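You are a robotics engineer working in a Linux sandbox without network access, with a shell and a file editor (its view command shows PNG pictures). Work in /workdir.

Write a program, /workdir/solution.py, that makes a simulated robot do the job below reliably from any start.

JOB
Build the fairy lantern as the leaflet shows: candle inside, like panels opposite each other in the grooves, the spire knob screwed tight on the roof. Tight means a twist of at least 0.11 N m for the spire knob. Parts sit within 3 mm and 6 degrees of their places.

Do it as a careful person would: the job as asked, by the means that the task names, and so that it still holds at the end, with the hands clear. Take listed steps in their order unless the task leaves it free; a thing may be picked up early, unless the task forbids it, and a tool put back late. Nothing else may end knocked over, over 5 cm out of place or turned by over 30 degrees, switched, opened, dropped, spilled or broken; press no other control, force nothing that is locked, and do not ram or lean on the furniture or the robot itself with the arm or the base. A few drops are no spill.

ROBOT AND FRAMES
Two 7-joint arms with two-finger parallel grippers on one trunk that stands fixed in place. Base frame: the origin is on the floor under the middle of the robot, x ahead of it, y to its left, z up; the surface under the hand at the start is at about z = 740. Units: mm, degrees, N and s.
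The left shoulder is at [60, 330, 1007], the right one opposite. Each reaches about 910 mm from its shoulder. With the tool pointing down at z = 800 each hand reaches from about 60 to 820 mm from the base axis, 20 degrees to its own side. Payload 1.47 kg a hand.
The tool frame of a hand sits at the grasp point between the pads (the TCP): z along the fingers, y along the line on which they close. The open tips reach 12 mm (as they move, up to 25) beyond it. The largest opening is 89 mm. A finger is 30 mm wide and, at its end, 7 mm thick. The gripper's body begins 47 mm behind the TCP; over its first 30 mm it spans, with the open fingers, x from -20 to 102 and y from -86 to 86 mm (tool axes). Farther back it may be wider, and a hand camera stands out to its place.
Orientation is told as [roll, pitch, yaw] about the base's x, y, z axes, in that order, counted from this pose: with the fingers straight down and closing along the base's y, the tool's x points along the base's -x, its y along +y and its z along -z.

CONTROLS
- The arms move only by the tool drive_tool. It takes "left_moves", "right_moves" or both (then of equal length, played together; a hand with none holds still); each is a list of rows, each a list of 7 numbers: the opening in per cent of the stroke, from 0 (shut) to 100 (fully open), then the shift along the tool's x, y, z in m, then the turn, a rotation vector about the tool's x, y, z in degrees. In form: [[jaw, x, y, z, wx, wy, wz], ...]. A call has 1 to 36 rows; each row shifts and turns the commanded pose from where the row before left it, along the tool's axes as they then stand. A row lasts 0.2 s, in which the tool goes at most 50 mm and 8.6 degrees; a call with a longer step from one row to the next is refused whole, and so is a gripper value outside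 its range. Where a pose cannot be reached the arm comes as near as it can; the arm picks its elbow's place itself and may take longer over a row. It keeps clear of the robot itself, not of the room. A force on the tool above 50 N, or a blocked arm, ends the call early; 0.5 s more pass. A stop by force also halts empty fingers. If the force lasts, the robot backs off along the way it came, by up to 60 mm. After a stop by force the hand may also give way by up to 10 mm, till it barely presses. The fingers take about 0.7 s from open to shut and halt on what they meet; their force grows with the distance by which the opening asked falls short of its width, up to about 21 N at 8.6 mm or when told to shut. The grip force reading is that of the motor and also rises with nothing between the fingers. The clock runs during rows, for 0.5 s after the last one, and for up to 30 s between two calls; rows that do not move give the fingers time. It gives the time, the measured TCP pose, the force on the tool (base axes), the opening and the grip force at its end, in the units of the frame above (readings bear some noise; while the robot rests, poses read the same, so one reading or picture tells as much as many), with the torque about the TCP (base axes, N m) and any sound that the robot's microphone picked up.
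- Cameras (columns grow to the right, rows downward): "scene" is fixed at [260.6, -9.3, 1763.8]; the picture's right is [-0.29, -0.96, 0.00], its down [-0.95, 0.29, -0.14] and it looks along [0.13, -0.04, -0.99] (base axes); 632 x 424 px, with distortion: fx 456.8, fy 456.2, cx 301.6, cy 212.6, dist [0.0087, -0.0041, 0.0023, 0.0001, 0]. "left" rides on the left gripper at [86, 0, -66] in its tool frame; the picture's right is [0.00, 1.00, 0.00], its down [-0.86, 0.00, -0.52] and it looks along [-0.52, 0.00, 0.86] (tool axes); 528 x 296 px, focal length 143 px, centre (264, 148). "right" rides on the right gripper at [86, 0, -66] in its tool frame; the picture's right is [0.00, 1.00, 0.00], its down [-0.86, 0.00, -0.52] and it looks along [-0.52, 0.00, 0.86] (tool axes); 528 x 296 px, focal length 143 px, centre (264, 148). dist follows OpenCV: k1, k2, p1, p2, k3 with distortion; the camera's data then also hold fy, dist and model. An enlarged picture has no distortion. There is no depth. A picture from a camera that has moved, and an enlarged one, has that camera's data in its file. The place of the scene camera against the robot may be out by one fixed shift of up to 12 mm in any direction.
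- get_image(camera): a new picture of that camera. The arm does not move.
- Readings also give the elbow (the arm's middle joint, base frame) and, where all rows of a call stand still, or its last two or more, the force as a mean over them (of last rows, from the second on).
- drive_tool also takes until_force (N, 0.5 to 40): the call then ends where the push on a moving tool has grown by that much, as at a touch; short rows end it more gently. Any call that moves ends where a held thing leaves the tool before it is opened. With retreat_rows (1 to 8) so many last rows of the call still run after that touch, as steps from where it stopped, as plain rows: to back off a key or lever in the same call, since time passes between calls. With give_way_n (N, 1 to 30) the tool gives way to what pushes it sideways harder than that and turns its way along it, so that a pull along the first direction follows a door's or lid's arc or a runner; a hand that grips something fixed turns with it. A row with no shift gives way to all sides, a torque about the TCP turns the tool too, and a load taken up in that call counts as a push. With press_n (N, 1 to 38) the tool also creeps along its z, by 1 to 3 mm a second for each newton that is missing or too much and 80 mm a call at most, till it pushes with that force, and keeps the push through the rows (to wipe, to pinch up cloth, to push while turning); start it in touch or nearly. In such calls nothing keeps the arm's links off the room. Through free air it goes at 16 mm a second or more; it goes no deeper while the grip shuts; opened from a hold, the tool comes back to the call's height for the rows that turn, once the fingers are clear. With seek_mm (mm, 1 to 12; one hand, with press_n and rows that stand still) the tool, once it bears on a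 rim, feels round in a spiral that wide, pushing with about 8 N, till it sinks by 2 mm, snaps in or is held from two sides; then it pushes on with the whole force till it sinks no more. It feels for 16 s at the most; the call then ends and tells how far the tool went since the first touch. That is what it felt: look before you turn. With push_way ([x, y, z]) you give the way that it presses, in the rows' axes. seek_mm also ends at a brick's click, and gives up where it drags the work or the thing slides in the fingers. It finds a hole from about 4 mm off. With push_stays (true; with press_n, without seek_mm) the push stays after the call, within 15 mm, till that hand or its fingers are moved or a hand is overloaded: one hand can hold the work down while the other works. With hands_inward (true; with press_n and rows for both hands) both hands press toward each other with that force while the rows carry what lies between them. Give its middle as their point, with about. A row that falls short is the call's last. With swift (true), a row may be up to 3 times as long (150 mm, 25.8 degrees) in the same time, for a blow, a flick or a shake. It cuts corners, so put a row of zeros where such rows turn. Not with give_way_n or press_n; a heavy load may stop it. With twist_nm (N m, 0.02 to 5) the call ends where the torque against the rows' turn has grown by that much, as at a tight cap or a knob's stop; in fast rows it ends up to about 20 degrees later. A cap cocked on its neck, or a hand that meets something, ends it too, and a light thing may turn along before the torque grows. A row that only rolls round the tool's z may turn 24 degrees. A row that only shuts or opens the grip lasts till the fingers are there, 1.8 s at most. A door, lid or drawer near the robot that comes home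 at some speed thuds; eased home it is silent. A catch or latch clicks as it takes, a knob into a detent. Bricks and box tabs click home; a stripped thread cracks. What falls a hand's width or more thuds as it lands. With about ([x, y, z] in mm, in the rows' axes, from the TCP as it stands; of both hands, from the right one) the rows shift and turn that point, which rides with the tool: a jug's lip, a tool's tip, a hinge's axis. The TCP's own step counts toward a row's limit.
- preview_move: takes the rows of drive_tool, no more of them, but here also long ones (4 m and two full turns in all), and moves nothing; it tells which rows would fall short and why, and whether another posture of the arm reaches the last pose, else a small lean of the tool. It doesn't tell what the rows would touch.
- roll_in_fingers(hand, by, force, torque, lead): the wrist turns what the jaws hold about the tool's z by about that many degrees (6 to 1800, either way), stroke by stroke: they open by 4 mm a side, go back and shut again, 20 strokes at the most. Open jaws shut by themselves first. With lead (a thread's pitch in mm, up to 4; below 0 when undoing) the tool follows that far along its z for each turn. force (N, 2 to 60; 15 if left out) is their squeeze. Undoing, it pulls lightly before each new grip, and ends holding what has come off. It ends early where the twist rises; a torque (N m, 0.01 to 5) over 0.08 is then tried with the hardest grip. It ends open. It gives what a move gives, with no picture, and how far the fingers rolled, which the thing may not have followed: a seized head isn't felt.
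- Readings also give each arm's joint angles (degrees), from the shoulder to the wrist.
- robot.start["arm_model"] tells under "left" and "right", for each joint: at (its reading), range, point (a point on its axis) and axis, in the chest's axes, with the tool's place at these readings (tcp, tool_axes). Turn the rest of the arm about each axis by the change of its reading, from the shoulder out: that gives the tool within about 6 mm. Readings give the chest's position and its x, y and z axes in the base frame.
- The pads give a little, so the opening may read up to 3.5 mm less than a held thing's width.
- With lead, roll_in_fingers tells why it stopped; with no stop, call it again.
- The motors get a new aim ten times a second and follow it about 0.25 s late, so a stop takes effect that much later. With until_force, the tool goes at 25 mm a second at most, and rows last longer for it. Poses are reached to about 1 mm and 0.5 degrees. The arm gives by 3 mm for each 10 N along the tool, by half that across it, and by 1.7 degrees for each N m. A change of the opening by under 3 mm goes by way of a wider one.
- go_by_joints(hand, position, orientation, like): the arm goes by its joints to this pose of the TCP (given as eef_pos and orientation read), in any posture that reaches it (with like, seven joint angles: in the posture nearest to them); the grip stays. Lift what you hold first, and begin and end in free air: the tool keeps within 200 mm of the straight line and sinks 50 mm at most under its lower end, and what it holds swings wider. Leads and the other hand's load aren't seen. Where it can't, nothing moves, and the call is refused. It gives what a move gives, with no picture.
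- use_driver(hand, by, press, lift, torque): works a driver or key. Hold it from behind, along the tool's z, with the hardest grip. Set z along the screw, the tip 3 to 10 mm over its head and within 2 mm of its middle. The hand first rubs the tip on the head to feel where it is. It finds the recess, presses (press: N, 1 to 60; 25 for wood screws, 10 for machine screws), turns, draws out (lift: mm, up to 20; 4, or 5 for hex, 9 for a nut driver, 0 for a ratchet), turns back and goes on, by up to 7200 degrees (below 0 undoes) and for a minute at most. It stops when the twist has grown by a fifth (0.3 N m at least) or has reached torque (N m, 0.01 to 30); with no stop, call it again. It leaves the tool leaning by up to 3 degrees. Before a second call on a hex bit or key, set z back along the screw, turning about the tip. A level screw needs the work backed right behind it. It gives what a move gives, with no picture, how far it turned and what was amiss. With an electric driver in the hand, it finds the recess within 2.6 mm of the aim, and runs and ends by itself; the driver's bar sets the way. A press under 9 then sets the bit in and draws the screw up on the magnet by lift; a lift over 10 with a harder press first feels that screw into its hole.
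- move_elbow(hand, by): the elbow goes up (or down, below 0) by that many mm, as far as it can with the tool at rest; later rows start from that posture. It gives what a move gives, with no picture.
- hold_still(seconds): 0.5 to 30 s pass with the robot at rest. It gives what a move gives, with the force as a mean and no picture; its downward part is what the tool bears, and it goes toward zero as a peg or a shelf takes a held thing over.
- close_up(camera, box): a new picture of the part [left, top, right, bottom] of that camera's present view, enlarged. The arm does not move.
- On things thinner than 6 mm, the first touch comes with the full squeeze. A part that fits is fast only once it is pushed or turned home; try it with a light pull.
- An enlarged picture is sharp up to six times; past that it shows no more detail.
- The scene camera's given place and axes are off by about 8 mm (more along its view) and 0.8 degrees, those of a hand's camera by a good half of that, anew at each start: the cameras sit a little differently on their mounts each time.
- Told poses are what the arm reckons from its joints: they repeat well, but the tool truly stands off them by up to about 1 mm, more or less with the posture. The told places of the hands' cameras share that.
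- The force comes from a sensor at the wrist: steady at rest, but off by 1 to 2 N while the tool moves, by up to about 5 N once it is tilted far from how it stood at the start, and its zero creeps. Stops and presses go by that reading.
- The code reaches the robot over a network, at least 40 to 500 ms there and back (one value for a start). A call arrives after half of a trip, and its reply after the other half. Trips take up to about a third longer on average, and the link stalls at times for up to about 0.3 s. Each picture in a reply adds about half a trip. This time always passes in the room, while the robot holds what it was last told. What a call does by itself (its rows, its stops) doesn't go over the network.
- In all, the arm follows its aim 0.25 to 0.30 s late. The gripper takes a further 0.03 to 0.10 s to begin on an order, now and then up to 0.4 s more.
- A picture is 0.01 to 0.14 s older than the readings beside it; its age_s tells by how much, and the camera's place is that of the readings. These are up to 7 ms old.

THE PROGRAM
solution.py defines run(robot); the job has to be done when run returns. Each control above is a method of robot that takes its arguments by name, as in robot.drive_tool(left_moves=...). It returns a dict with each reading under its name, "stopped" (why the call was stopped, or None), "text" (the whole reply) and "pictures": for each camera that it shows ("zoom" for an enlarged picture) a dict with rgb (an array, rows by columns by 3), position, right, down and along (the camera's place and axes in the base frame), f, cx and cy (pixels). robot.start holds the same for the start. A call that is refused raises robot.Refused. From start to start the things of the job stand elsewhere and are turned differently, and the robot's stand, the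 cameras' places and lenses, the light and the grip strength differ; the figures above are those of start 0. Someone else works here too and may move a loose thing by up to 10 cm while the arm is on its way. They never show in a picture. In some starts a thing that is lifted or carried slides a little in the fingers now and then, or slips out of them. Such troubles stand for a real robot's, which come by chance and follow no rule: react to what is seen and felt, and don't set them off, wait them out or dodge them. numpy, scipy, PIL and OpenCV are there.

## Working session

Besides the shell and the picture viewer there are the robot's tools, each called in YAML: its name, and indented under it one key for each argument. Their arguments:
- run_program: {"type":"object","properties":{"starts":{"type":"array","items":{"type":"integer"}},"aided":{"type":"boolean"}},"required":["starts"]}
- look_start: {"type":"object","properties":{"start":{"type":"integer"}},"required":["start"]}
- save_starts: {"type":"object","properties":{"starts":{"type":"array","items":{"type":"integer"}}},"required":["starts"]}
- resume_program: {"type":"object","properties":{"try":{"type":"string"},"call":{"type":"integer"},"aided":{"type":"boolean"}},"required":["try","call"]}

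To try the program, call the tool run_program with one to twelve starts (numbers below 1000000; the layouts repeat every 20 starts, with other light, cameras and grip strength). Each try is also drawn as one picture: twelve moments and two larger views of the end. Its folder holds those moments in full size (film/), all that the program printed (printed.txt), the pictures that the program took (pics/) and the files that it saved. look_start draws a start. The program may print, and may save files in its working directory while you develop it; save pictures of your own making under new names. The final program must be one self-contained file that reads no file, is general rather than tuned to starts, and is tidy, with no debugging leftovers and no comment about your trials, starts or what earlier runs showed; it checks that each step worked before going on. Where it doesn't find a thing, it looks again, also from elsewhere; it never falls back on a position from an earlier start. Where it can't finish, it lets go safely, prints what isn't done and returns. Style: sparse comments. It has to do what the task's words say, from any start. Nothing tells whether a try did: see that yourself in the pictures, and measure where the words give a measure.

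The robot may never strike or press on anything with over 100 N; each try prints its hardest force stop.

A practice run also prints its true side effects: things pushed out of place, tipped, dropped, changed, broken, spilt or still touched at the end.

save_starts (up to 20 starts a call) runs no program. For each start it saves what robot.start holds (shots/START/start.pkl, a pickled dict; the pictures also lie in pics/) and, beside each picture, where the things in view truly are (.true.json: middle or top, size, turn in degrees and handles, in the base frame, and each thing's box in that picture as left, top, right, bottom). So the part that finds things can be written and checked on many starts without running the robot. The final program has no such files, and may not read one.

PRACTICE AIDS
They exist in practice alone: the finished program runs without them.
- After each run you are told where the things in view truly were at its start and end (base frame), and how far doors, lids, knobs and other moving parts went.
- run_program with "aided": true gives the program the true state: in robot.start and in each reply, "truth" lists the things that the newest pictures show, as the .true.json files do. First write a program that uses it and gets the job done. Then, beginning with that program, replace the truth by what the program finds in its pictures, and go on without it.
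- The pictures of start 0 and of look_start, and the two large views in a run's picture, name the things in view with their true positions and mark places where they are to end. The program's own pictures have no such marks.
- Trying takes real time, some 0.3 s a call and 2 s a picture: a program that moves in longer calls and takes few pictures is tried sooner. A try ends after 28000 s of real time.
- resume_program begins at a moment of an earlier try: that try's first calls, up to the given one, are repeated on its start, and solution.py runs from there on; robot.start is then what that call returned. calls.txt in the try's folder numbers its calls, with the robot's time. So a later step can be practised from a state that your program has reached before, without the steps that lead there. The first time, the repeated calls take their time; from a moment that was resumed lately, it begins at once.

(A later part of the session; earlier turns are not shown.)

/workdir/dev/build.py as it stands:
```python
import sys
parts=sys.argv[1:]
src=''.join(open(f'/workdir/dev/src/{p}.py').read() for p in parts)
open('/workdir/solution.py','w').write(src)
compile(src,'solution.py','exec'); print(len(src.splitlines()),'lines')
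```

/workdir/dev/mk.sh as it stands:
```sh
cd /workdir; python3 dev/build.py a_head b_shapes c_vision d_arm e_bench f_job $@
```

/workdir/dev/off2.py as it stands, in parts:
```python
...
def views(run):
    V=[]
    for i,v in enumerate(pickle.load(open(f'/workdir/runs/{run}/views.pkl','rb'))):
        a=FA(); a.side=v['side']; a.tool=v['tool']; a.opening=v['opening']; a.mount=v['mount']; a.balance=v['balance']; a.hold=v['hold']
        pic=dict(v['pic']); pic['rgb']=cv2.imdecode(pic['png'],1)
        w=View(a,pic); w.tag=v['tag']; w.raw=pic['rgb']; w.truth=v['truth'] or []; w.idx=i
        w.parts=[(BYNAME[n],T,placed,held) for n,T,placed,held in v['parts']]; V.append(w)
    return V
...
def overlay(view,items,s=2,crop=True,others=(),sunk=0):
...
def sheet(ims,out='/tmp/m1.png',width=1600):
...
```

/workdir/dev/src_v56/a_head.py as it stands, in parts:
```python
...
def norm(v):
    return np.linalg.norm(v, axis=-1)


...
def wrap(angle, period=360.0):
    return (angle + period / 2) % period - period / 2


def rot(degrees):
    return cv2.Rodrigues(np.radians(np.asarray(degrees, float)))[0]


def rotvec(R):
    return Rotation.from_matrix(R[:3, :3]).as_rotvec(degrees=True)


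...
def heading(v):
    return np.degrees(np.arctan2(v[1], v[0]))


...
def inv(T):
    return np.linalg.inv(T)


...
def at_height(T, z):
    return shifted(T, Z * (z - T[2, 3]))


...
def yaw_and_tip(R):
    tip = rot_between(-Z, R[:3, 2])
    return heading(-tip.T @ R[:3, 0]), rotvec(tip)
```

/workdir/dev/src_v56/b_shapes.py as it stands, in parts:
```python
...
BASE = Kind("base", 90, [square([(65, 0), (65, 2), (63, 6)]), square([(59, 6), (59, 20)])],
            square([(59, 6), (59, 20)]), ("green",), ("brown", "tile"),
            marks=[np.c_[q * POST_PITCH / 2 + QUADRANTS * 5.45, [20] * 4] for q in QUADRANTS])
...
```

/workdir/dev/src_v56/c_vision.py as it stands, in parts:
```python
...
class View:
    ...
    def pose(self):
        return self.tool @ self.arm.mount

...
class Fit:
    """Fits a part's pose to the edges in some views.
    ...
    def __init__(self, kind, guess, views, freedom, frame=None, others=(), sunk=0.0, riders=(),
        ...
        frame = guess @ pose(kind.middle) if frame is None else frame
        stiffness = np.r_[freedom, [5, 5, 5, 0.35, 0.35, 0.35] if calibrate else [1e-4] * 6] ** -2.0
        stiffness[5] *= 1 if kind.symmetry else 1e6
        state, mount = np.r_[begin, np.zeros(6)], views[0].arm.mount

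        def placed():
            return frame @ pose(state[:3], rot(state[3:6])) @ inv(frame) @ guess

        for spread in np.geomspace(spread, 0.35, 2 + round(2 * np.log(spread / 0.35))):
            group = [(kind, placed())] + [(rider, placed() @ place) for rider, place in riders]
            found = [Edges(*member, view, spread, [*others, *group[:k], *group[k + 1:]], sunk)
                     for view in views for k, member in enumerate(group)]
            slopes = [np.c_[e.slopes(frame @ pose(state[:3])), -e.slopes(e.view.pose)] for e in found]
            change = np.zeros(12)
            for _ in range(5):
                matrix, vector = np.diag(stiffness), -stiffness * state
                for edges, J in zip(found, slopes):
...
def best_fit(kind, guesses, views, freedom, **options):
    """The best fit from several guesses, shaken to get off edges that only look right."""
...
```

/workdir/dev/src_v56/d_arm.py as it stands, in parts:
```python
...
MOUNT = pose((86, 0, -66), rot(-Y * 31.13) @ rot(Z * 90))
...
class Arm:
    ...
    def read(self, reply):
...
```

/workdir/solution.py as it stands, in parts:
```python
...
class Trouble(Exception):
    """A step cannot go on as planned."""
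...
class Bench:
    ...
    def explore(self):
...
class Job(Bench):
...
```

```bash
cd /workdir; cat > dev/src/z_explore.py <<'EOF'


# ================================================================ EXPLORE ONLY
def _only(s):
    s.explore()
    raise Trouble("explored")
Job.build = _only
Job.finish = lambda s: None
EOF
sh dev/mk.sh z_debug z_explore; tail -8 solution.py
```

```text
1792 lines


# ================================================================ EXPLORE ONLY
def _only(s):
    s.explore()
    raise Trouble("explored")
Job.build = _only
Job.finish = lambda s: None
```

run_program:
  starts: [2002]

```text
start 2002: the program ran to its end; ended at 242 s after 138 calls; force stops 0; side effects: none; picture: runs/057_start2002/film.png
truly, at the start (base frame, mm): electric candle middle [299.0, 29.0, 777.0], turned -106.0 degrees; grooved post middle [330.0, 95.0, 813.0], turned -90.0 degrees; grooved post middle [400.0, 95.0, 813.0], turned -90.0 degrees; grooved post middle [470.0, 95.0, 813.0], turned -90.0 degrees; grooved post middle [540.0, 95.0, 813.0], turned -90.0 degrees; moon panel middle [327.0, 197.0, 803.0], turned -90.0 degrees; star panel middle [397.0, 197.0, 803.0], turned -90.0 degrees; moon panel middle [537.0, 197.0, 803.0], turned -90.0 degrees; star panel middle [467.0, 197.0, 803.0], turned -90.0 degrees; lantern roof middle [472.0, -247.0, 785.0], turned 8.0 degrees; spire knob middle [362.0, -234.0, 770.0], turned 146.0 degrees; lantern base middle [445.0, -65.0, 761.0], turned -90.0 degrees; lantern project board middle [435.0, -65.0, 754.0], turned -90.0 degrees; purple t-shirt middle [625.0, 444.0, 775.0], its own corners (two of the hem, then the upper outer ends) [[668.0, 444.0, 745.0], [625.0, 460.0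, 745.0], [576.0, 524.0, 745.0], [636.0, 338.0, 747.0]], the middle of its top edge [574.0, 420.0, 745.0], 20% lying open; shirt basket middle [620.0, 440.0, 765.0], turned -90.0 degrees; lantern leaflet middle [766.0, -50.0, 873.0], turned -75.0 degrees
truly, at the end (base frame, mm): electric candle middle [299.0, 29.0, 777.0], turned -106.0 degrees; grooved post middle [330.0, 95.0, 813.0], turned -90.0 degrees; grooved post middle [400.0, 95.0, 813.0], turned -90.0 degrees; grooved post middle [470.0, 95.0, 813.0], turned -90.0 degrees; grooved post middle [540.0, 95.0, 813.0], turned -90.0 degrees; moon panel middle [327.0, 197.0, 803.0], turned -90.0 degrees; star panel middle [397.0, 197.0, 803.0], turned -90.0 degrees; moon panel middle [537.0, 197.0, 803.0], turned -90.0 degrees; star panel middle [467.0, 197.0, 803.0], turned -90.0 degrees; lantern roof middle [472.0, -247.0, 785.0], turned 8.0 degrees; spire knob middle [362.0, -234.0, 770.0], turned 146.0 degrees; lantern base middle [445.0, -65.0, 761.0], turned -90.0 degrees; lantern project board middle [435.0, -65.0, 754.0], turned -90.0 degrees; lantern leaflet middle [766.0, -50.0, 873.0], turned -75.0 degrees; purple t-shirt middle [625.0, 444.0, 775.0], its own corners (two of the hem, then the upper outer ends) [[668.0, 444.0, 745.0], [625.0, 460.0, 745.0], [576.0, 524.0, 745.0], [636.0, 338.0, 747.0]], the middle of its top edge [574.0, 420.0, 745.0], 20% lying open; shirt basket middle [620.0, 440.0, 765.0], turned -90.0 degrees
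Stopped, as the left camera does not show the base well. Not done: candle, post, moon panel, star panel, roof, spire knob.
t 242 calls 138 cpu 17
```

```bash
cd /workdir; cut -c1-260 runs/057_start2002/log.txt
```

```text
[ 19    33]    fit base views [2, 4, 5] sc 0.65 [25 88 83] seen 1647 moved [-0.4 -3.7  1.1 -1.6  0.5 -0.4] [439.6 -67.7 762.1] lean 1.7 yaw -0.4 
[ 19    33]    fit base views [2, 4, 5] sc 0.55 [83 42 41] seen 1602 moved [-13.4  -3.9  -4.2  -6.   -0.2  -0.2] [450.6 -67.9 756.8] lean 6.0 yaw -0.2 
[ 19    33]    fit base views [2, 4, 5] sc 0.65 [25 88 83] seen 1664 moved [23.5 -3.7  1.2 -1.6  0.4 -0.4] [439.5 -67.7 762.2] lean 1.6 yaw -0.4 
[ 19    33]    fit base views [3] sc 0.43 [44] seen 329 moved [  2.1 -10.3   1.   -0.    0.3  -1.4] [ 643.8 -577.8  762. ] lean 0.4 yaw 8.6 
[ 19    33]    fit base views [3] sc 0.32 [33] seen 448 moved [ 4.4 -6.4  0.8 -0.3  0.8  0.6] [ 567.1 -547.4  761.8] lean 0.9 yaw 30.6 
[ 19    33]    fit base views [3] sc 0.33 [34] seen 345 moved [-1.1 -5.   1.1  0.3 -1.8 -2.4] [ 582.9 -573.   762.1] lean 1.8 yaw -2.4 
[ 19    33]    fit base views [2, 4, 5] sc 0.22 [ 8 20 30] seen 1941 moved [-5.1 -0.4 -4.2  3.9 -0.7 -4.2] [ 443.  -137.2  756.8] lean 4.0 yaw 5.8 
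[ 40    70]    fit base views [6, 7, 8, 9, 10, 11, 12, 13] sc 0.88 [86 88 88 89 89 88 86 86] seen 5668 moved [ 5.8  3.5 -2.3  0.   0.   0.3] [445.2 -64.5 759.9] lean 0.0 yaw -0.1 
[ 40    70]    fit base views [6, 7, 8, 9, 10, 11, 12, 13] sc 0.88 [86 88 88 89 89 88 86 87] seen 5668 moved [-0.1 -0.  -0.2 -0.   0.  -0. ] [445.2 -64.6 760.8] lean 0.0 yaw -0.1 
[ 40    70] calibrate right [-3.8  1.7  2.1] [-0.2 -0.3 -0.2] bal [1.0499999523162842, 1.0, 0.9599999785423279] 
[ 64   108]    fit base views [14, 15, 16, 17, 18, 19, 20, 21] sc 0.82 [84 88 86 86 81 81 86 62] seen 5350 moved [-2.2  0.1  3.6  0.  -0.   0.1] [443.  -64.5 764.4] lean 0.0 yaw -0.0 
[ 64   108]    fit base views [14, 15, 16, 17, 18, 19, 20, 21] sc 0.76 [86 88 87 86 71 45 86 59] seen 5351 moved [-0.2 -0.1  0.1 -0.  -0.  -0. ] [442.8 -64.6 761.1] lean 0.0 yaw -0.0 
[ 74   127] find_again [445.2 -64.8 760.8] lean 0.2 yaw -0.1  cpu 3.6
[ 96   165]    fit base views [25, 26, 27, 28, 29, 30, 31, 32] sc 0.83 [87 88 87 86 83 82 86 60] seen 5348 moved [-2.3  0.4  3.6 -0.  -0.   0.1] [442.9 -64.4 764.4] lean 0.0 yaw 0.0 
[ 96   165]    fit base views [25, 26, 27, 28, 29, 30, 31, 32] sc 0.76 [88 88 87 86 66 47 86 57] seen 5349 moved [-0.1 -0.1  0.1 -0.   0.  -0. ] [442.8 -64.4 761.1] lean 0.0 yaw 0.0 
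[106   184] find_again [445.4 -64.7 760.6] lean 0.3 yaw -0.1  cpu 3.6
[128   223]    fit base views [36, 37, 38, 39, 40, 41, 42, 43] sc 0.83 [88 87 86 87 81 82 85 63] seen 5348 moved [-2.5  0.4  4.1 -0.  -0.   0.1] [443.  -64.3 764.7] lean 0.0 yaw -0.0 
[128   223]    fit base views [36, 37, 38, 39, 40, 41, 42, 43] sc 0.75 [88 88 86 87 60 44 86 60] seen 5349 moved [-0.1 -0.1  0.  -0.  -0.  -0. ] [442.8 -64.4 761. ] lean 0.0 yaw -0.1 
[138   242] find_again [445.3 -64.7 760.6] lean 0.3 yaw -0.1  cpu 3.6
[138   242] TROUBLE in calibrate : the left camera does not show the base well
```

```bash
cd /workdir; cat > /tmp/c1.py <<'EOF'
exec(open('/workdir/dev/off2.py').read())
V=views('057_start2002')
vs=V[14:22]
a=vs[0].arm
for v in vs: v.arm=a
print(a.balance, vs[0].f, vs[0].centre)
def go(guess,fr,spread,m0=MOUNT):
    a.mount=m0
    f=Fit(BASE,guess,vs,fr,spread=spread,calibrate=True)
    d=inv(MOUNT)@a.mount
    print(spread,f'{f.score:.2f}',np.round(f.scores*100),f.pose[:3,3],round(heading(f.pose[:3,0]),1),'mount',d[:3,3],np.round(rotvec(d),2).tolist())
    return f
true=pose((445.2,-64.6,754))
true=pose(V[14].parts[0][1][:3,3]); print(true[:3,3])
for sp in (3,5,7,10,14):
    f=go(true,[20,20,10,.1,.1,10],sp)
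    f=go(true,[20,20,.2,.1,.1,10],sp)
    f=go(true,[.3,.3,.2,.1,.1,.3],sp)
f=go(true,[20,20,10,.1,.1,10],7)
sheet([overlay(v,[(BASE,f.pose)],s=1 if v.raw.shape[1]>600 else 2) for v in vs])
EOF
python3 /tmp/c1.py
```

```text
[1. 1. 1.] 509.9 [259.9 302.6]
[445.2 -64.6 750.8]
3 0.82 [84. 88. 86. 86. 81. 81. 86. 62.] [443.  -64.5 754.4] -0.0 mount [  6.9   3.1 -13.7] [0.08, 0.05, -0.31]
3 0.76 [86. 88. 86. 86. 68. 44. 86. 58.] [442.8 -64.6 750.9] -0.0 mount [  7.2   1.3 -10.8] [0.1, 0.03, -0.32]
3 0.75 [78. 87. 81. 86. 69. 67. 54. 80.] [443.8 -64.3 750.9] -0.0 mount [  6.6   0.8 -11.2] [-0.12, 0.01, -0.32]
5 0.82 [84. 88. 86. 86. 81. 80. 86. 62.] [443.  -64.5 754.4] -0.0 mount [  6.9   3.1 -13.7] [0.08, 0.04, -0.31]
5 0.76 [86. 88. 86. 86. 68. 44. 86. 58.] [442.8 -64.6 750.9] -0.0 mount [  7.2   1.3 -10.8] [0.1, 0.03, -0.32]
5 0.75 [78. 86. 81. 86. 69. 67. 54. 80.] [443.8 -64.3 750.9] -0.0 mount [  6.6   0.8 -11.2] [-0.12, 0.01, -0.32]
7 0.82 [84. 88. 86. 86. 81. 81. 86. 63.] [443.  -64.5 754.4] -0.0 mount [  6.9   3.1 -13.7] [0.08, 0.05, -0.31]
7 0.76 [86. 88. 86. 86. 68. 44. 86. 58.] [442.8 -64.6 750.9] -0.0 mount [  7.2   1.3 -10.8] [0.1, 0.03, -0.32]
7 0.75 [78. 86. 81. 86. 69. 67. 54. 80.] [443.8 -64.3 751. ] -0.0 mount [  6.6   0.8 -11.2] [-0.12, 0.01, -0.32]
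10 0.82 [84. 88. 86. 86. 81. 81. 86. 62.] [443.  -64.5 754.4] -0.0 mount [  6.9   3.1 -13.7] [0.08, 0.04, -0.31]
10 0.76 [86. 88. 86. 86. 68. 44. 86. 58.] [442.8 -64.6 750.9] -0.0 mount [  7.2   1.3 -10.8] [0.1, 0.03, -0.32]
10 0.75 [78. 86. 81. 86. 69. 67. 54. 80.] [443.8 -64.3 750.9] -0.0 mount [  6.6   0.8 -11.2] [-0.12, 0.01, -0.32]
14 0.82 [84. 88. 86. 86. 81. 80. 86. 62.] [443.  -64.5 754.4] -0.0 mount [  6.9   3.1 -13.7] [0.08, 0.04, -0.31]
14 0.76 [86. 88. 86. 86. 68. 44. 86. 58.] [442.8 -64.6 750.9] -0.0 mount [  7.2   1.3 -10.8] [0.1, 0.03, -0.32]
14 0.75 [78. 87. 81. 86. 69. 66. 55. 79.] [443.8 -64.3 750.9] -0.0 mount [  6.6   0.8 -11.2] [-0.11, 0.01, -0.32]
7 0.82 [84. 88. 86. 86. 81. 81. 86. 63.] [443.  -64.5 754.4] -0.0 mount [  6.9   3.1 -13.7] [0.08, 0.05, -0.31]
```

View /tmp/m1.png

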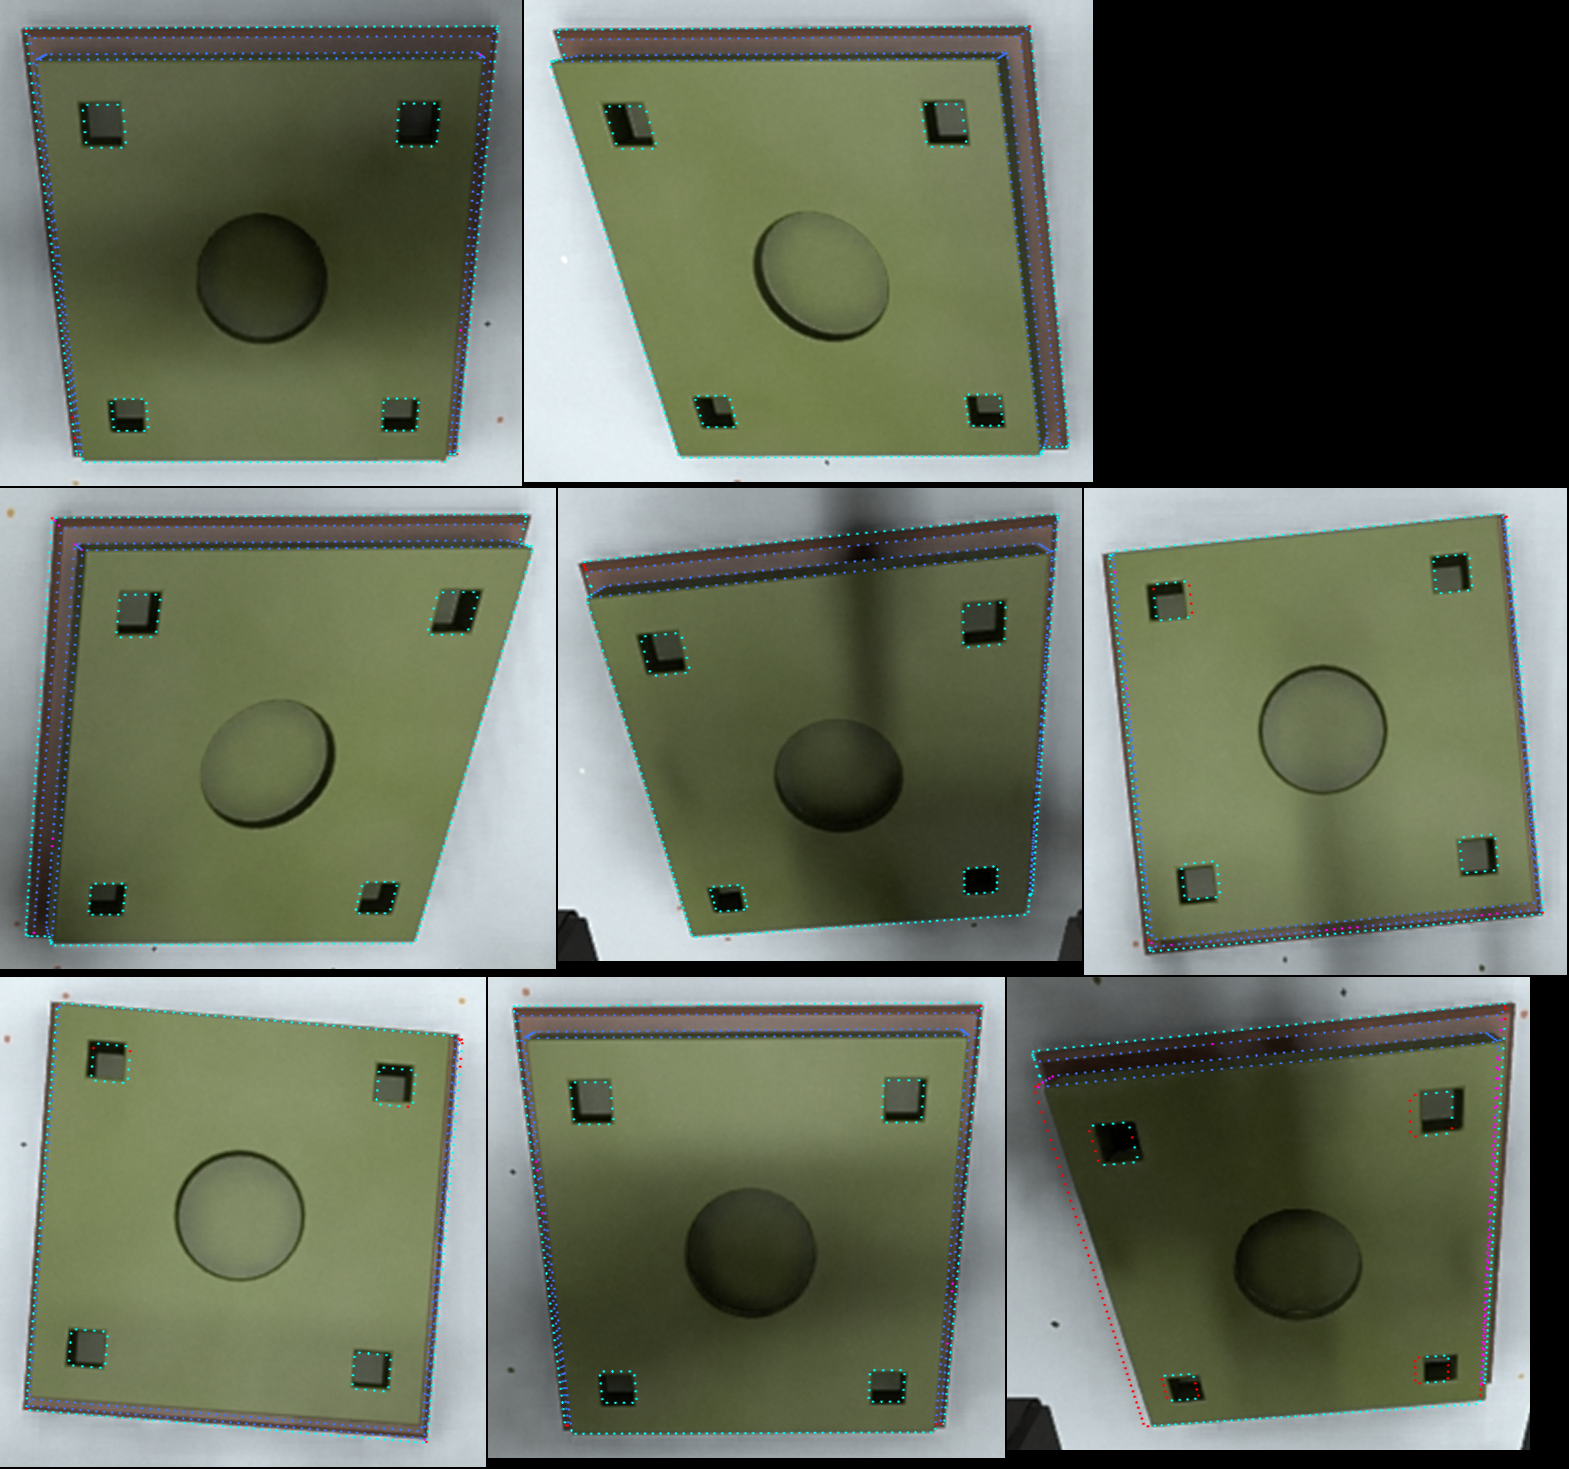

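```bash
cd /workdir; grep -h "\] calibrate" runs/05[2345]_*/log.txt runs/04*/log.txt | cut -c13-75 | sort -k2,2 | awk '{print}' | head -150 | column -c 200
```

```text
bash: column: command not found
```

```bash
cd /workdir; grep -h "\] calibrate" runs/05[2345]_*/log.txt runs/04*/log.txt | cut -c23-75 | python3 -c "
import sys,re,numpy as np
R={'left':[],'right':[]}
for l in sys.stdin:
    n=re.findall(r'-?\d+\.\d*',l)
    if len(n)>=6: R[l.split()[0]].append([float(x) for x in n[:6]])
np.set_printoptions(precision=2,suppress=True)
for k,v in R.items():
    v=np.array(v); print(k,len(v),'mean',v.mean(0),'sd',v.std(0),'max',abs(v).max(0))
"
cat > /tmp/c2.py <<'EOF'
exec(open('/workdir/dev/off2.py').read())
from scipy.optimize import least_squares
V=views('057_start2002')
for name,vs in (('right',V[6:14]),('left',V[14:22]),('left',V[25:33])):
    a=vs[0].arm
    for v in vs: v.arm=a
    true=pose(V[14].parts[0][1][:3,3])
    # per view pose of the base with the nominal mount
    a.mount=MOUNT
    print(name)
    for v in vs:
        f=best_fit(BASE,[true],[v],[20,20,20,3,3,10],spread=7)
        d=inv(v.pose)@true@inv(f.pose)@v.pose
        print(f'{f.score:.2f}',f.pose[:3,3]-true[:3,3],np.round(rotvec(f.pose),2).tolist(),' mount would be',d[:3,3],np.round(rotvec(d),2).tolist(), 'f',round(v.f), 'tool',v.tool[:3,3], round(yaw_and_tip(v.tool)[0]))
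EOF
python3 /tmp/c2.py; grep -n "def look" -A28 dev/src/d_arm.py
```

```text
left 74 mean [-0.16 -0.45  0.11 -0.04 -0.02  0.02] sd [2.63 2.55 5.92 0.25 0.28 0.32] max [ 7.4  7.3 15.3  0.6  0.7  1. ]
right 74 mean [-0.08 -0.3   0.5  -0.03  0.06  0.  ] sd [2.64 2.46 4.83 0.29 0.25 0.23] max [ 7.5  6.  11.9  0.8  0.7  0.6]
right
0.85 [-2.5  6.3  1.4] [0.41, 0.88, -0.12]  mount would be [-4.6 -2.6  1.7] [-0.94, -0.15, -0.23] f 455 tool [439.7 -68.  991.9] -10
0.87 [ 6.5  2.5 -0.5] [-0.04, -0.82, -0.05]  mount would be [-1.9  2.   2.5] [-0.11, -0.67, -0.47] f 432 tool [547.7 -87.1 972.4] -100
0.86 [6.5 2.4 1.2] [0.18, -0.44, -0.11]  mount would be [-4.1  1.8  1.9] [-0.25, -0.29, -0.3] f 436 tool [331.5 -47.6 972.6] -100
0.87 [5.1 2.7 0.6] [0.48, -0.41, -0.1]  mount would be [-3.9  0.8  1.9] [-0.51, -0.26, -0.27] f 309 tool [439.7 -67.  857.7] -95
0.87 [5.1 1.9 1.9] [-0.08, 0.09, -0.32]  mount would be [-5.1  2.7  2. ] [0.09, 0.09, -0.32] f 381 tool [ 433.  -137.3  893.7] -95
0.87 [ 0.8 -5.4  1.8] [0.37, -0.23, -0.3]  mount would be [-6.5  1.7  1.8] [-0.12, 0.42, -0.29] f 347 tool [371.5 -48.9 893.2] 165
0.85 [ 2.8 -6.3  1.3] [-0.34, -0.77, -0.14]  mount would be [-4.8 -1.6  1.9] [-0.82, -0.1, -0.22] f 460 tool [439.6 -66.9 992.3] 170
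0.86 [-5.6 -3.   1.1] [-0.77, 0.6, -0.11]  mount would be [-3.9 -0.3  2.5] [-0.82, -0.39, -0.37] f 312 tool [439.6 -67.5 857.7] 85
left
0.86 [ 2.3 -7.3 -8.7] [-0.34, 1.16, -0.5]  mount would be [  4.5  -3.9 -10.5] [-1.16, 0.56, -0.24] f 510 tool [445.3 -64.9 990.7] -1
0.87 [  4.7   4.2 -10. ] [0.2, 0.1, -0.39]  mount would be [  4.5   1.7 -10.7] [0.2, 0.11, -0.38] f 481 tool [335.3 -62.7 971. ] 89
0.87 [  4.    5.6 -10.3] [0.21, -0.17, -0.47]  mount would be [  2.3   2.2 -10.8] [0.21, 0.39, -0.31] f 481 tool [554.9 -65.4 971. ] 89
0.85 [ 5.6  4.1 -9.8] [-0.04, 0.27, -0.29]  mount would be [  5.5   0.8 -10.8] [-0.07, -0.07, -0.39] f 307 tool [445.  -64.4 856. ] 84
0.86 [ 5.6 -2.4 -8.7] [0.0, -0.43, -0.14]  mount would be [ 4.   2.2 -8.7] [0.05, 0.43, -0.14] f 381 tool [452.4   5.2 892.4] 84
0.86 [  0.4   7.6 -10.9] [-0.32, 0.2, 0.1]  mount would be [  8.8   2.2 -10.7] [0.23, -0.31, 0.1] f 387 tool [375.  -69.8 892. ] -176
0.86 [-7.1  6.9 -8.6] [0.3, -0.29, -0.4]  mount would be [  4.5  -3.3 -11.6] [-0.29, 0.47, -0.19] f 510 tool [445.3 -64.6 990.6] 179
0.84 [-7.2 -3.8 -9.7] [0.2, 0.45, -0.27]  mount would be [  4.8   0.6 -10.8] [-0.16, 0.54, 0.01] f 307 tool [445.2 -64.7 855.9] -96
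left
0.87 [ 2.  -7.  -8.7] [-0.45, 1.03, -0.41]  mount would be [  3.8  -2.9 -10.1] [-1.03, 0.61, -0.1] f 510 tool [445.4 -64.9 991. ] -1
0.87 [ 5.1  4.1 -9.8] [0.17, 0.04, -0.39]  mount would be [  4.6   1.7 -10.7] [0.17, 0.16, -0.36] f 481 tool [335.2 -63.5 970.7] 89
0.87 [  4.2   5.7 -10.4] [0.08, -0.14, -0.48]  mount would be [  2.6   1.5 -11.1] [0.08, 0.37, -0.34] f 481 tool [555.1 -65.5 970.9] 89
0.85 [ 5.5  4.1 -9.6] [0.01, 0.29, -0.24]  mount would be [  5.6   0.9 -10.6] [-0.02, -0.12, -0.36] f 307 tool [445.1 -64.7 855.5] 85
0.85 [ 5.6 -2.6 -8.9] [0.02, -0.39, -0.17]  mount would be [ 4.2  2.5 -8.9] [0.06, 0.39, -0.16] f 381 tool [452.1   5.  892. ] 84
0.86 [  0.4   7.6 -11. ] [-0.3, 0.25, 0.15]  mount would be [  8.8   2.3 -10.8] [0.27, -0.29, 0.15] f 387 tool [374.9 -70.1 891.9] -176
0.86 [-6.9  7.2 -8.6] [0.3, -0.31, -0.38]  mount would be [  4.8  -3.2 -11.4] [-0.3, 0.46, -0.16] f 514 tool [445.4 -65.  991.1] 180
0.84 [-6.9 -3.8 -9.9] [0.14, 0.35, -0.31]  mount would be [  4.9   1.  -10.8] [-0.11, 0.47, -0.08] f 309 tool [445.4 -64.5 855.5] -96
142:    def look(self, points, margin=12.0):
143-        """A picture, enlarged to hold the points with that margin (mm) round them."""
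144-        whole = self.robot.start["pictures"][self.side]
145-        size = np.array(whole["rgb"].shape[1::-1], float)
146-        seen = carry(inv(self.tool @ self.mount), points)
147-        depth = np.maximum(seen[:, 2:], 20)
148-        pixels = seen[:, :2] / depth * whole["f"] + (whole["cx"], whole["cy"])
149-        low = np.clip(pixels - margin * whole["f"] / depth, 0, size).min(0)
150-        high = np.clip(pixels + margin * whole["f"] / depth, 0, size).max(0)
151-        half = size / 2 * np.clip(((high - low) / size).max(), 1 / 6, 0.98)
152-        middle = np.clip((low + high) / 2, half, size - half)
153-        box = np.r_[middle - half, middle + half].round().astype(int).tolist()
154-        return View(self, self.read(self.robot.close_up(camera=self.side, box=box))["pictures"]["zoom"])
155-
156-
```

```bash
cd /workdir; cat > /tmp/c3.py <<'EOF'
import sys
exec(open('/workdir/dev/off2.py').read())
src=open('/workdir/dev/src/c_vision.py').read()
src=src.replace("np.geomspace(spread, 0.35, 2 + round(2 * np.log(spread / 0.35)))","np.geomspace(spread, FINE[0] if calibrate else 0.35, 2 + round(2 * np.log(spread / 0.35)))")
FINE=[0.35]
exec(src)
runs=['057_start2002']+sorted(r.split('/')[-2] for r in glob.glob('/workdir/runs/05[24]_*/views.pkl'))
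part=int(sys.argv[1]); out={}
for run in runs[part::2]:
    V=views(run)
    for vs in (V[6:14],V[14:22]):
        if any(v.tag!='calibrate' for v in vs) or len({v.arm.side for v in vs})>1: continue
        a=vs[0].arm
        for v in vs: v.arm=a
        T=vs[0].parts[0][1]; g=pose((*T[:2,3],751),rot(Z*wrap(heading(T[:3,0]),90)))
        s=f'{run} {a.side:5s}'
        for FINE[0] in (0.35,1.0,1.6):
            a.mount=MOUNT
            f=Fit(BASE,g,vs,[20,20,10,.1,.1,10],spread=7,calibrate=True); z=f.pose[2,3]
            a.mount=MOUNT
            f=Fit(BASE,at_height(f.pose,751),vs,[20,20,.2,.1,.1,10],spread=7,calibrate=True)
            each=[Fit(BASE,f.pose,[v],[3,3,3,.1,.1,1],spread=3) for v in vs]
            res=np.array([e.moved[:3] for e in each])
            close=res[3]-res[7]
            s+=f' | z {z:.1f} min {f.scores.min():.2f} rms {np.sqrt((res**2).sum(1).mean()):.2f} max {norm(res).max():.1f} close {norm(close[:2])/2:.2f} e {min(e.score for e in each):.2f}'
            out.setdefault(FINE[0],[]).append((z-751,f.scores.min(),np.sqrt((res**2).sum(1).mean()),norm(close[:2])/2))
        print(s,flush=True)
for k,v in out.items(): v=np.array(v); print(k,np.round(np.sqrt((v**2).mean(0)),2).tolist())
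EOF
(python3 /tmp/c3.py 0 > /tmp/o0.txt 2>&1 & python3 /tmp/c3.py 1 > /tmp/o1.txt 2>&1; wait); cat /tmp/o0.txt /tmp/o1.txt | cut -c5-
```

```text
start2002 right | z 749.9 min 0.86 rms 0.53 max 0.7 close 0.14 e 0.85 | z 750.1 min 0.89 rms 0.54 max 0.7 close 0.13 e 0.85 | z 750.3 min 0.89 rms 0.61 max 0.9 close 0.23 e 0.85
start2002 left  | z 754.4 min 0.45 rms 1.67 max 2.7 close 1.23 e 0.83 | z 754.1 min 0.84 rms 1.30 max 2.1 close 0.78 e 0.83 | z 754.0 min 0.88 rms 1.35 max 2.2 close 0.81 e 0.83
start1203 right | z 751.2 min 0.85 rms 0.71 max 1.4 close 0.06 e 0.84 | z 751.0 min 0.88 rms 0.73 max 1.5 close 0.08 e 0.84 | z 751.3 min 0.90 rms 0.86 max 1.7 close 0.17 e 0.84
start1203 left  | z 750.4 min 0.84 rms 0.70 max 1.4 close 0.12 e 0.83 | z 750.2 min 0.88 rms 0.69 max 1.0 close 0.37 e 0.83 | z 750.3 min 0.89 rms 0.81 max 1.4 close 0.46 e 0.83
start1208 right | z 749.2 min 0.81 rms 0.67 max 1.2 close 0.19 e 0.83 | z 749.1 min 0.87 rms 0.64 max 1.1 close 0.28 e 0.83 | z 749.2 min 0.89 rms 0.78 max 1.3 close 0.44 e 0.83
start1208 left  | z 750.6 min 0.84 rms 0.52 max 1.0 close 0.12 e 0.84 | z 750.5 min 0.88 rms 0.52 max 0.8 close 0.26 e 0.84 | z 750.5 min 0.90 rms 0.64 max 1.1 close 0.26 e 0.84
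start1212 right | z 751.2 min 0.82 rms 0.70 max 1.2 close 0.14 e 0.82 | z 750.9 min 0.87 rms 0.71 max 1.3 close 0.22 e 0.82 | z 751.1 min 0.89 rms 0.84 max 1.6 close 0.22 e 0.82
start1214 right | z 749.7 min 0.84 rms 0.75 max 1.3 close 0.56 e 0.84 | z 749.8 min 0.88 rms 0.63 max 1.2 close 0.45 e 0.84 | z 750.0 min 0.89 rms 0.77 max 1.4 close 0.56 e 0.84
start1214 left  | z 749.8 min 0.84 rms 0.58 max 1.0 close 0.20 e 0.84 | z 749.7 min 0.87 rms 0.54 max 0.7 close 0.41 e 0.84 | z 749.8 min 0.89 rms 0.66 max 0.8 close 0.49 e 0.84
start1216 right | z 751.7 min 0.85 rms 0.70 max 1.3 close 0.19 e 0.84 | z 751.6 min 0.88 rms 0.71 max 1.3 close 0.37 e 0.84 | z 751.7 min 0.90 rms 0.83 max 1.6 close 0.43 e 0.84
start1228 right | z 750.8 min 0.84 rms 0.56 max 1.1 close 0.11 e 0.84 | z 750.6 min 0.87 rms 0.56 max 1.1 close 0.14 e 0.84 | z 750.6 min 0.89 rms 0.53 max 0.9 close 0.15 e 0.84
start1228 left  | z 749.2 min 0.78 rms 0.62 max 1.2 close 0.22 e 0.81 | z 749.1 min 0.86 rms 0.60 max 0.9 close 0.32 e 0.81 | z 749.3 min 0.89 rms 0.78 max 1.1 close 0.65 e 0.81
start1405 right | z 750.6 min 0.84 rms 0.75 max 1.1 close 0.17 e 0.84 | z 750.3 min 0.87 rms 0.80 max 1.2 close 0.28 e 0.84 | z 750.4 min 0.89 rms 0.97 max 1.5 close 0.39 e 0.84
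start1410 right | z 750.9 min 0.86 rms 0.55 max 0.9 close 0.11 e 0.84 | z 750.7 min 0.89 rms 0.50 max 0.8 close 0.38 e 0.84 | z 750.8 min 0.90 rms 0.60 max 1.0 close 0.39 e 0.84
start1410 left  | z 750.8 min 0.85 rms 0.52 max 1.0 close 0.11 e 0.84 | z 750.6 min 0.89 rms 0.52 max 0.9 close 0.10 e 0.84 | z 750.6 min 0.90 rms 0.59 max 0.9 close 0.19 e 0.84
start1417 right | z 750.3 min 0.84 rms 0.68 max 1.0 close 0.06 e 0.84 | z 750.3 min 0.88 rms 0.63 max 1.1 close 0.13 e 0.84 | z 750.4 min 0.90 rms 0.81 max 1.4 close 0.15 e 0.84
start1417 left  | z 750.5 min 0.84 rms 0.48 max 0.8 close 0.05 e 0.83 | z 750.3 min 0.87 rms 0.47 max 0.7 close 0.14 e 0.83 | z 750.4 min 0.89 rms 0.58 max 1.0 close 0.23 e 0.83
start1426 right | z 752.0 min 0.83 rms 0.68 max 1.2 close 0.19 e 0.82 | z 751.8 min 0.88 rms 0.70 max 1.0 close 0.40 e 0.82 | z 751.9 min 0.89 rms 0.81 max 1.3 close 0.40 e 0.83
start1426 left  | z 750.8 min 0.83 rms 0.52 max 0.9 close 0.07 e 0.82 | z 750.6 min 0.87 rms 0.48 max 0.7 close 0.23 e 0.82 | z 750.6 min 0.89 rms 0.57 max 1.0 close 0.28 e 0.82
start1435 right | z 751.2 min 0.84 rms 0.77 max 1.3 close 0.08 e 0.83 | z 751.2 min 0.88 rms 0.78 max 1.3 close 0.11 e 0.83 | z 751.4 min 0.89 rms 0.90 max 1.6 close 0.06 e 0.83
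start1435 left  | z 750.3 min 0.85 rms 0.69 max 1.3 close 0.09 e 0.84 | z 750.2 min 0.89 rms 0.70 max 1.3 close 0.12 e 0.84 | z 750.4 min 0.90 rms 0.83 max 1.6 close 0.31 e 0.84
 [1.11, 0.82, 0.72, 0.32]
[1.1, 0.88, 0.68, 0.32]
[1.03, 0.89, 0.79, 0.39]
start1202 right | z 751.0 min 0.85 rms 0.68 max 1.3 close 0.08 e 0.84 | z 750.8 min 0.88 rms 0.71 max 1.4 close 0.08 e 0.84 | z 750.9 min 0.90 rms 0.80 max 1.6 close 0.22 e 0.84
start1202 left  | z 749.6 min 0.82 rms 0.62 max 1.0 close 0.16 e 0.83 | z 749.5 min 0.88 rms 0.59 max 0.8 close 0.25 e 0.83 | z 749.7 min 0.89 rms 0.71 max 1.0 close 0.44 e 0.83
start1206 right | z 750.4 min 0.82 rms 0.58 max 1.1 close 0.44 e 0.81 | z 750.1 min 0.87 rms 0.61 max 0.9 close 0.50 e 0.81 | z 750.4 min 0.89 rms 0.75 max 1.1 close 0.61 e 0.82
start1206 left  | z 751.0 min 0.82 rms 0.73 max 1.2 close 0.13 e 0.84 | z 750.9 min 0.88 rms 0.69 max 1.0 close 0.42 e 0.84 | z 750.9 min 0.89 rms 0.76 max 1.2 close 0.43 e 0.84
start1209 right | z 748.9 min 0.78 rms 0.64 max 1.1 close 0.04 e 0.84 | z 748.8 min 0.87 rms 0.59 max 1.0 close 0.12 e 0.84 | z 748.9 min 0.89 rms 0.71 max 1.1 close 0.34 e 0.84
start1209 left  | z 750.7 min 0.83 rms 0.54 max 0.7 close 0.07 e 0.82 | z 750.6 min 0.87 rms 0.57 max 0.9 close 0.12 e 0.82 | z 750.6 min 0.89 rms 0.72 max 1.1 close 0.22 e 0.82
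start1213 right | z 749.5 min 0.81 rms 0.88 max 1.5 close 0.18 e 0.83 | z 749.7 min 0.87 rms 0.81 max 1.4 close 0.16 e 0.84 | z 749.7 min 0.89 rms 0.94 max 1.6 close 0.37 e 0.83
start1213 left  | z 751.3 min 0.80 rms 0.77 max 1.3 close 0.25 e 0.84 | z 751.2 min 0.87 rms 0.75 max 1.3 close 0.51 e 0.84 | z 751.1 min 0.88 rms 0.83 max 1.5 close 0.52 e 0.84
start1215 right | z 750.0 min 0.81 rms 0.92 max 1.8 close 0.11 e 0.83 | z 750.1 min 0.87 rms 0.86 max 1.7 close 0.10 e 0.83 | z 750.3 min 0.89 rms 1.01 max 2.0 close 0.24 e 0.83
start1215 left  | z 750.5 min 0.85 rms 0.81 max 1.5 close 0.14 e 0.85 | z 750.4 min 0.89 rms 0.84 max 1.5 close 0.29 e 0.85 | z 750.5 min 0.90 rms 0.91 max 1.7 close 0.27 e 0.85
start1219 right | z 750.4 min 0.83 rms 0.77 max 1.5 close 0.03 e 0.84 | z 750.1 min 0.88 rms 0.81 max 1.6 close 0.09 e 0.84 | z 750.2 min 0.90 rms 0.97 max 1.9 close 0.33 e 0.84
start1219 left  | z 749.9 min 0.86 rms 0.66 max 1.1 close 0.08 e 0.86 | z 749.7 min 0.89 rms 0.67 max 1.2 close 0.06 e 0.86 | z 750.0 min 0.90 rms 0.78 max 1.4 close 0.23 e 0.86
start1400 right | z 752.0 min 0.78 rms 1.09 max 1.9 close 0.08 e 0.83 | z 751.8 min 0.85 rms 1.05 max 1.7 close 0.18 e 0.83 | z 752.0 min 0.89 rms 1.13 max 1.9 close 0.15 e 0.83
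start1400 left  | z 750.4 min 0.84 rms 0.52 max 1.0 close 0.06 e 0.83 | z 750.4 min 0.88 rms 0.52 max 0.8 close 0.05 e 0.83 | z 750.5 min 0.89 rms 0.65 max 0.9 close 0.34 e 0.83
start1404 right | z 749.8 min 0.77 rms 0.60 max 1.1 close 0.19 e 0.78 | z 749.7 min 0.85 rms 0.56 max 1.0 close 0.25 e 0.78 | z 749.8 min 0.89 rms 0.58 max 0.8 close 0.43 e 0.78
start1404 left  | z 750.4 min 0.84 rms 0.54 max 0.7 close 0.09 e 0.84 | z 750.3 min 0.88 rms 0.61 max 0.9 close 0.18 e 0.84 | z 750.4 min 0.90 rms 0.76 max 1.2 close 0.21 e 0.84
start1407 right | z 751.3 min 0.80 rms 0.92 max 1.7 close 0.22 e 0.81 | z 751.1 min 0.86 rms 0.88 max 1.6 close 0.47 e 0.81 | z 751.3 min 0.88 rms 0.98 max 1.9 close 0.58 e 0.81
start1407 left  | z 750.5 min 0.82 rms 0.54 max 1.0 close 0.09 e 0.83 | z 750.4 min 0.87 rms 0.51 max 0.7 close 0.35 e 0.83 | z 750.5 min 0.89 rms 0.67 max 0.9 close 0.35 e 0.83
start1411 right | z 750.0 min 0.83 rms 0.60 max 1.2 close 0.24 e 0.84 | z 749.8 min 0.88 rms 0.67 max 1.4 close 0.47 e 0.84 | z 750.1 min 0.90 rms 0.87 max 1.8 close 0.65 e 0.83
start1411 left  | z 750.2 min 0.81 rms 0.65 max 1.1 close 0.36 e 0.84 | z 750.0 min 0.87 rms 0.67 max 1.1 close 0.48 e 0.84 | z 750.1 min 0.89 rms 0.84 max 1.4 close 0.63 e 0.84
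start1418 right | z 750.9 min 0.84 rms 0.62 max 1.2 close 0.09 e 0.84 | z 750.8 min 0.88 rms 0.71 max 1.4 close 0.26 e 0.84 | z 750.9 min 0.90 rms 0.83 max 1.6 close 0.30 e 0.84
start1418 left  | z 750.8 min 0.84 rms 0.69 max 1.1 close 0.22 e 0.84 | z 750.5 min 0.88 rms 0.70 max 1.3 close 0.31 e 0.84 | z 750.6 min 0.89 rms 0.81 max 1.5 close 0.28 e 0.84
start1428 right | z 750.7 min 0.83 rms 0.65 max 1.1 close 0.01 e 0.84 | z 750.5 min 0.88 rms 0.68 max 1.2 close 0.09 e 0.84 | z 750.7 min 0.90 rms 0.85 max 1.5 close 0.22 e 0.84
start1428 left  | z 750.8 min 0.85 rms 0.61 max 1.2 close 0.08 e 0.83 | z 750.7 min 0.88 rms 0.62 max 1.2 close 0.08 e 0.83 | z 750.9 min 0.90 rms 0.76 max 1.5 close 0.16 e 0.83
 [0.84, 0.82, 0.71, 0.17]
[0.91, 0.87, 0.71, 0.29]
[0.81, 0.89, 0.83, 0.39]
```

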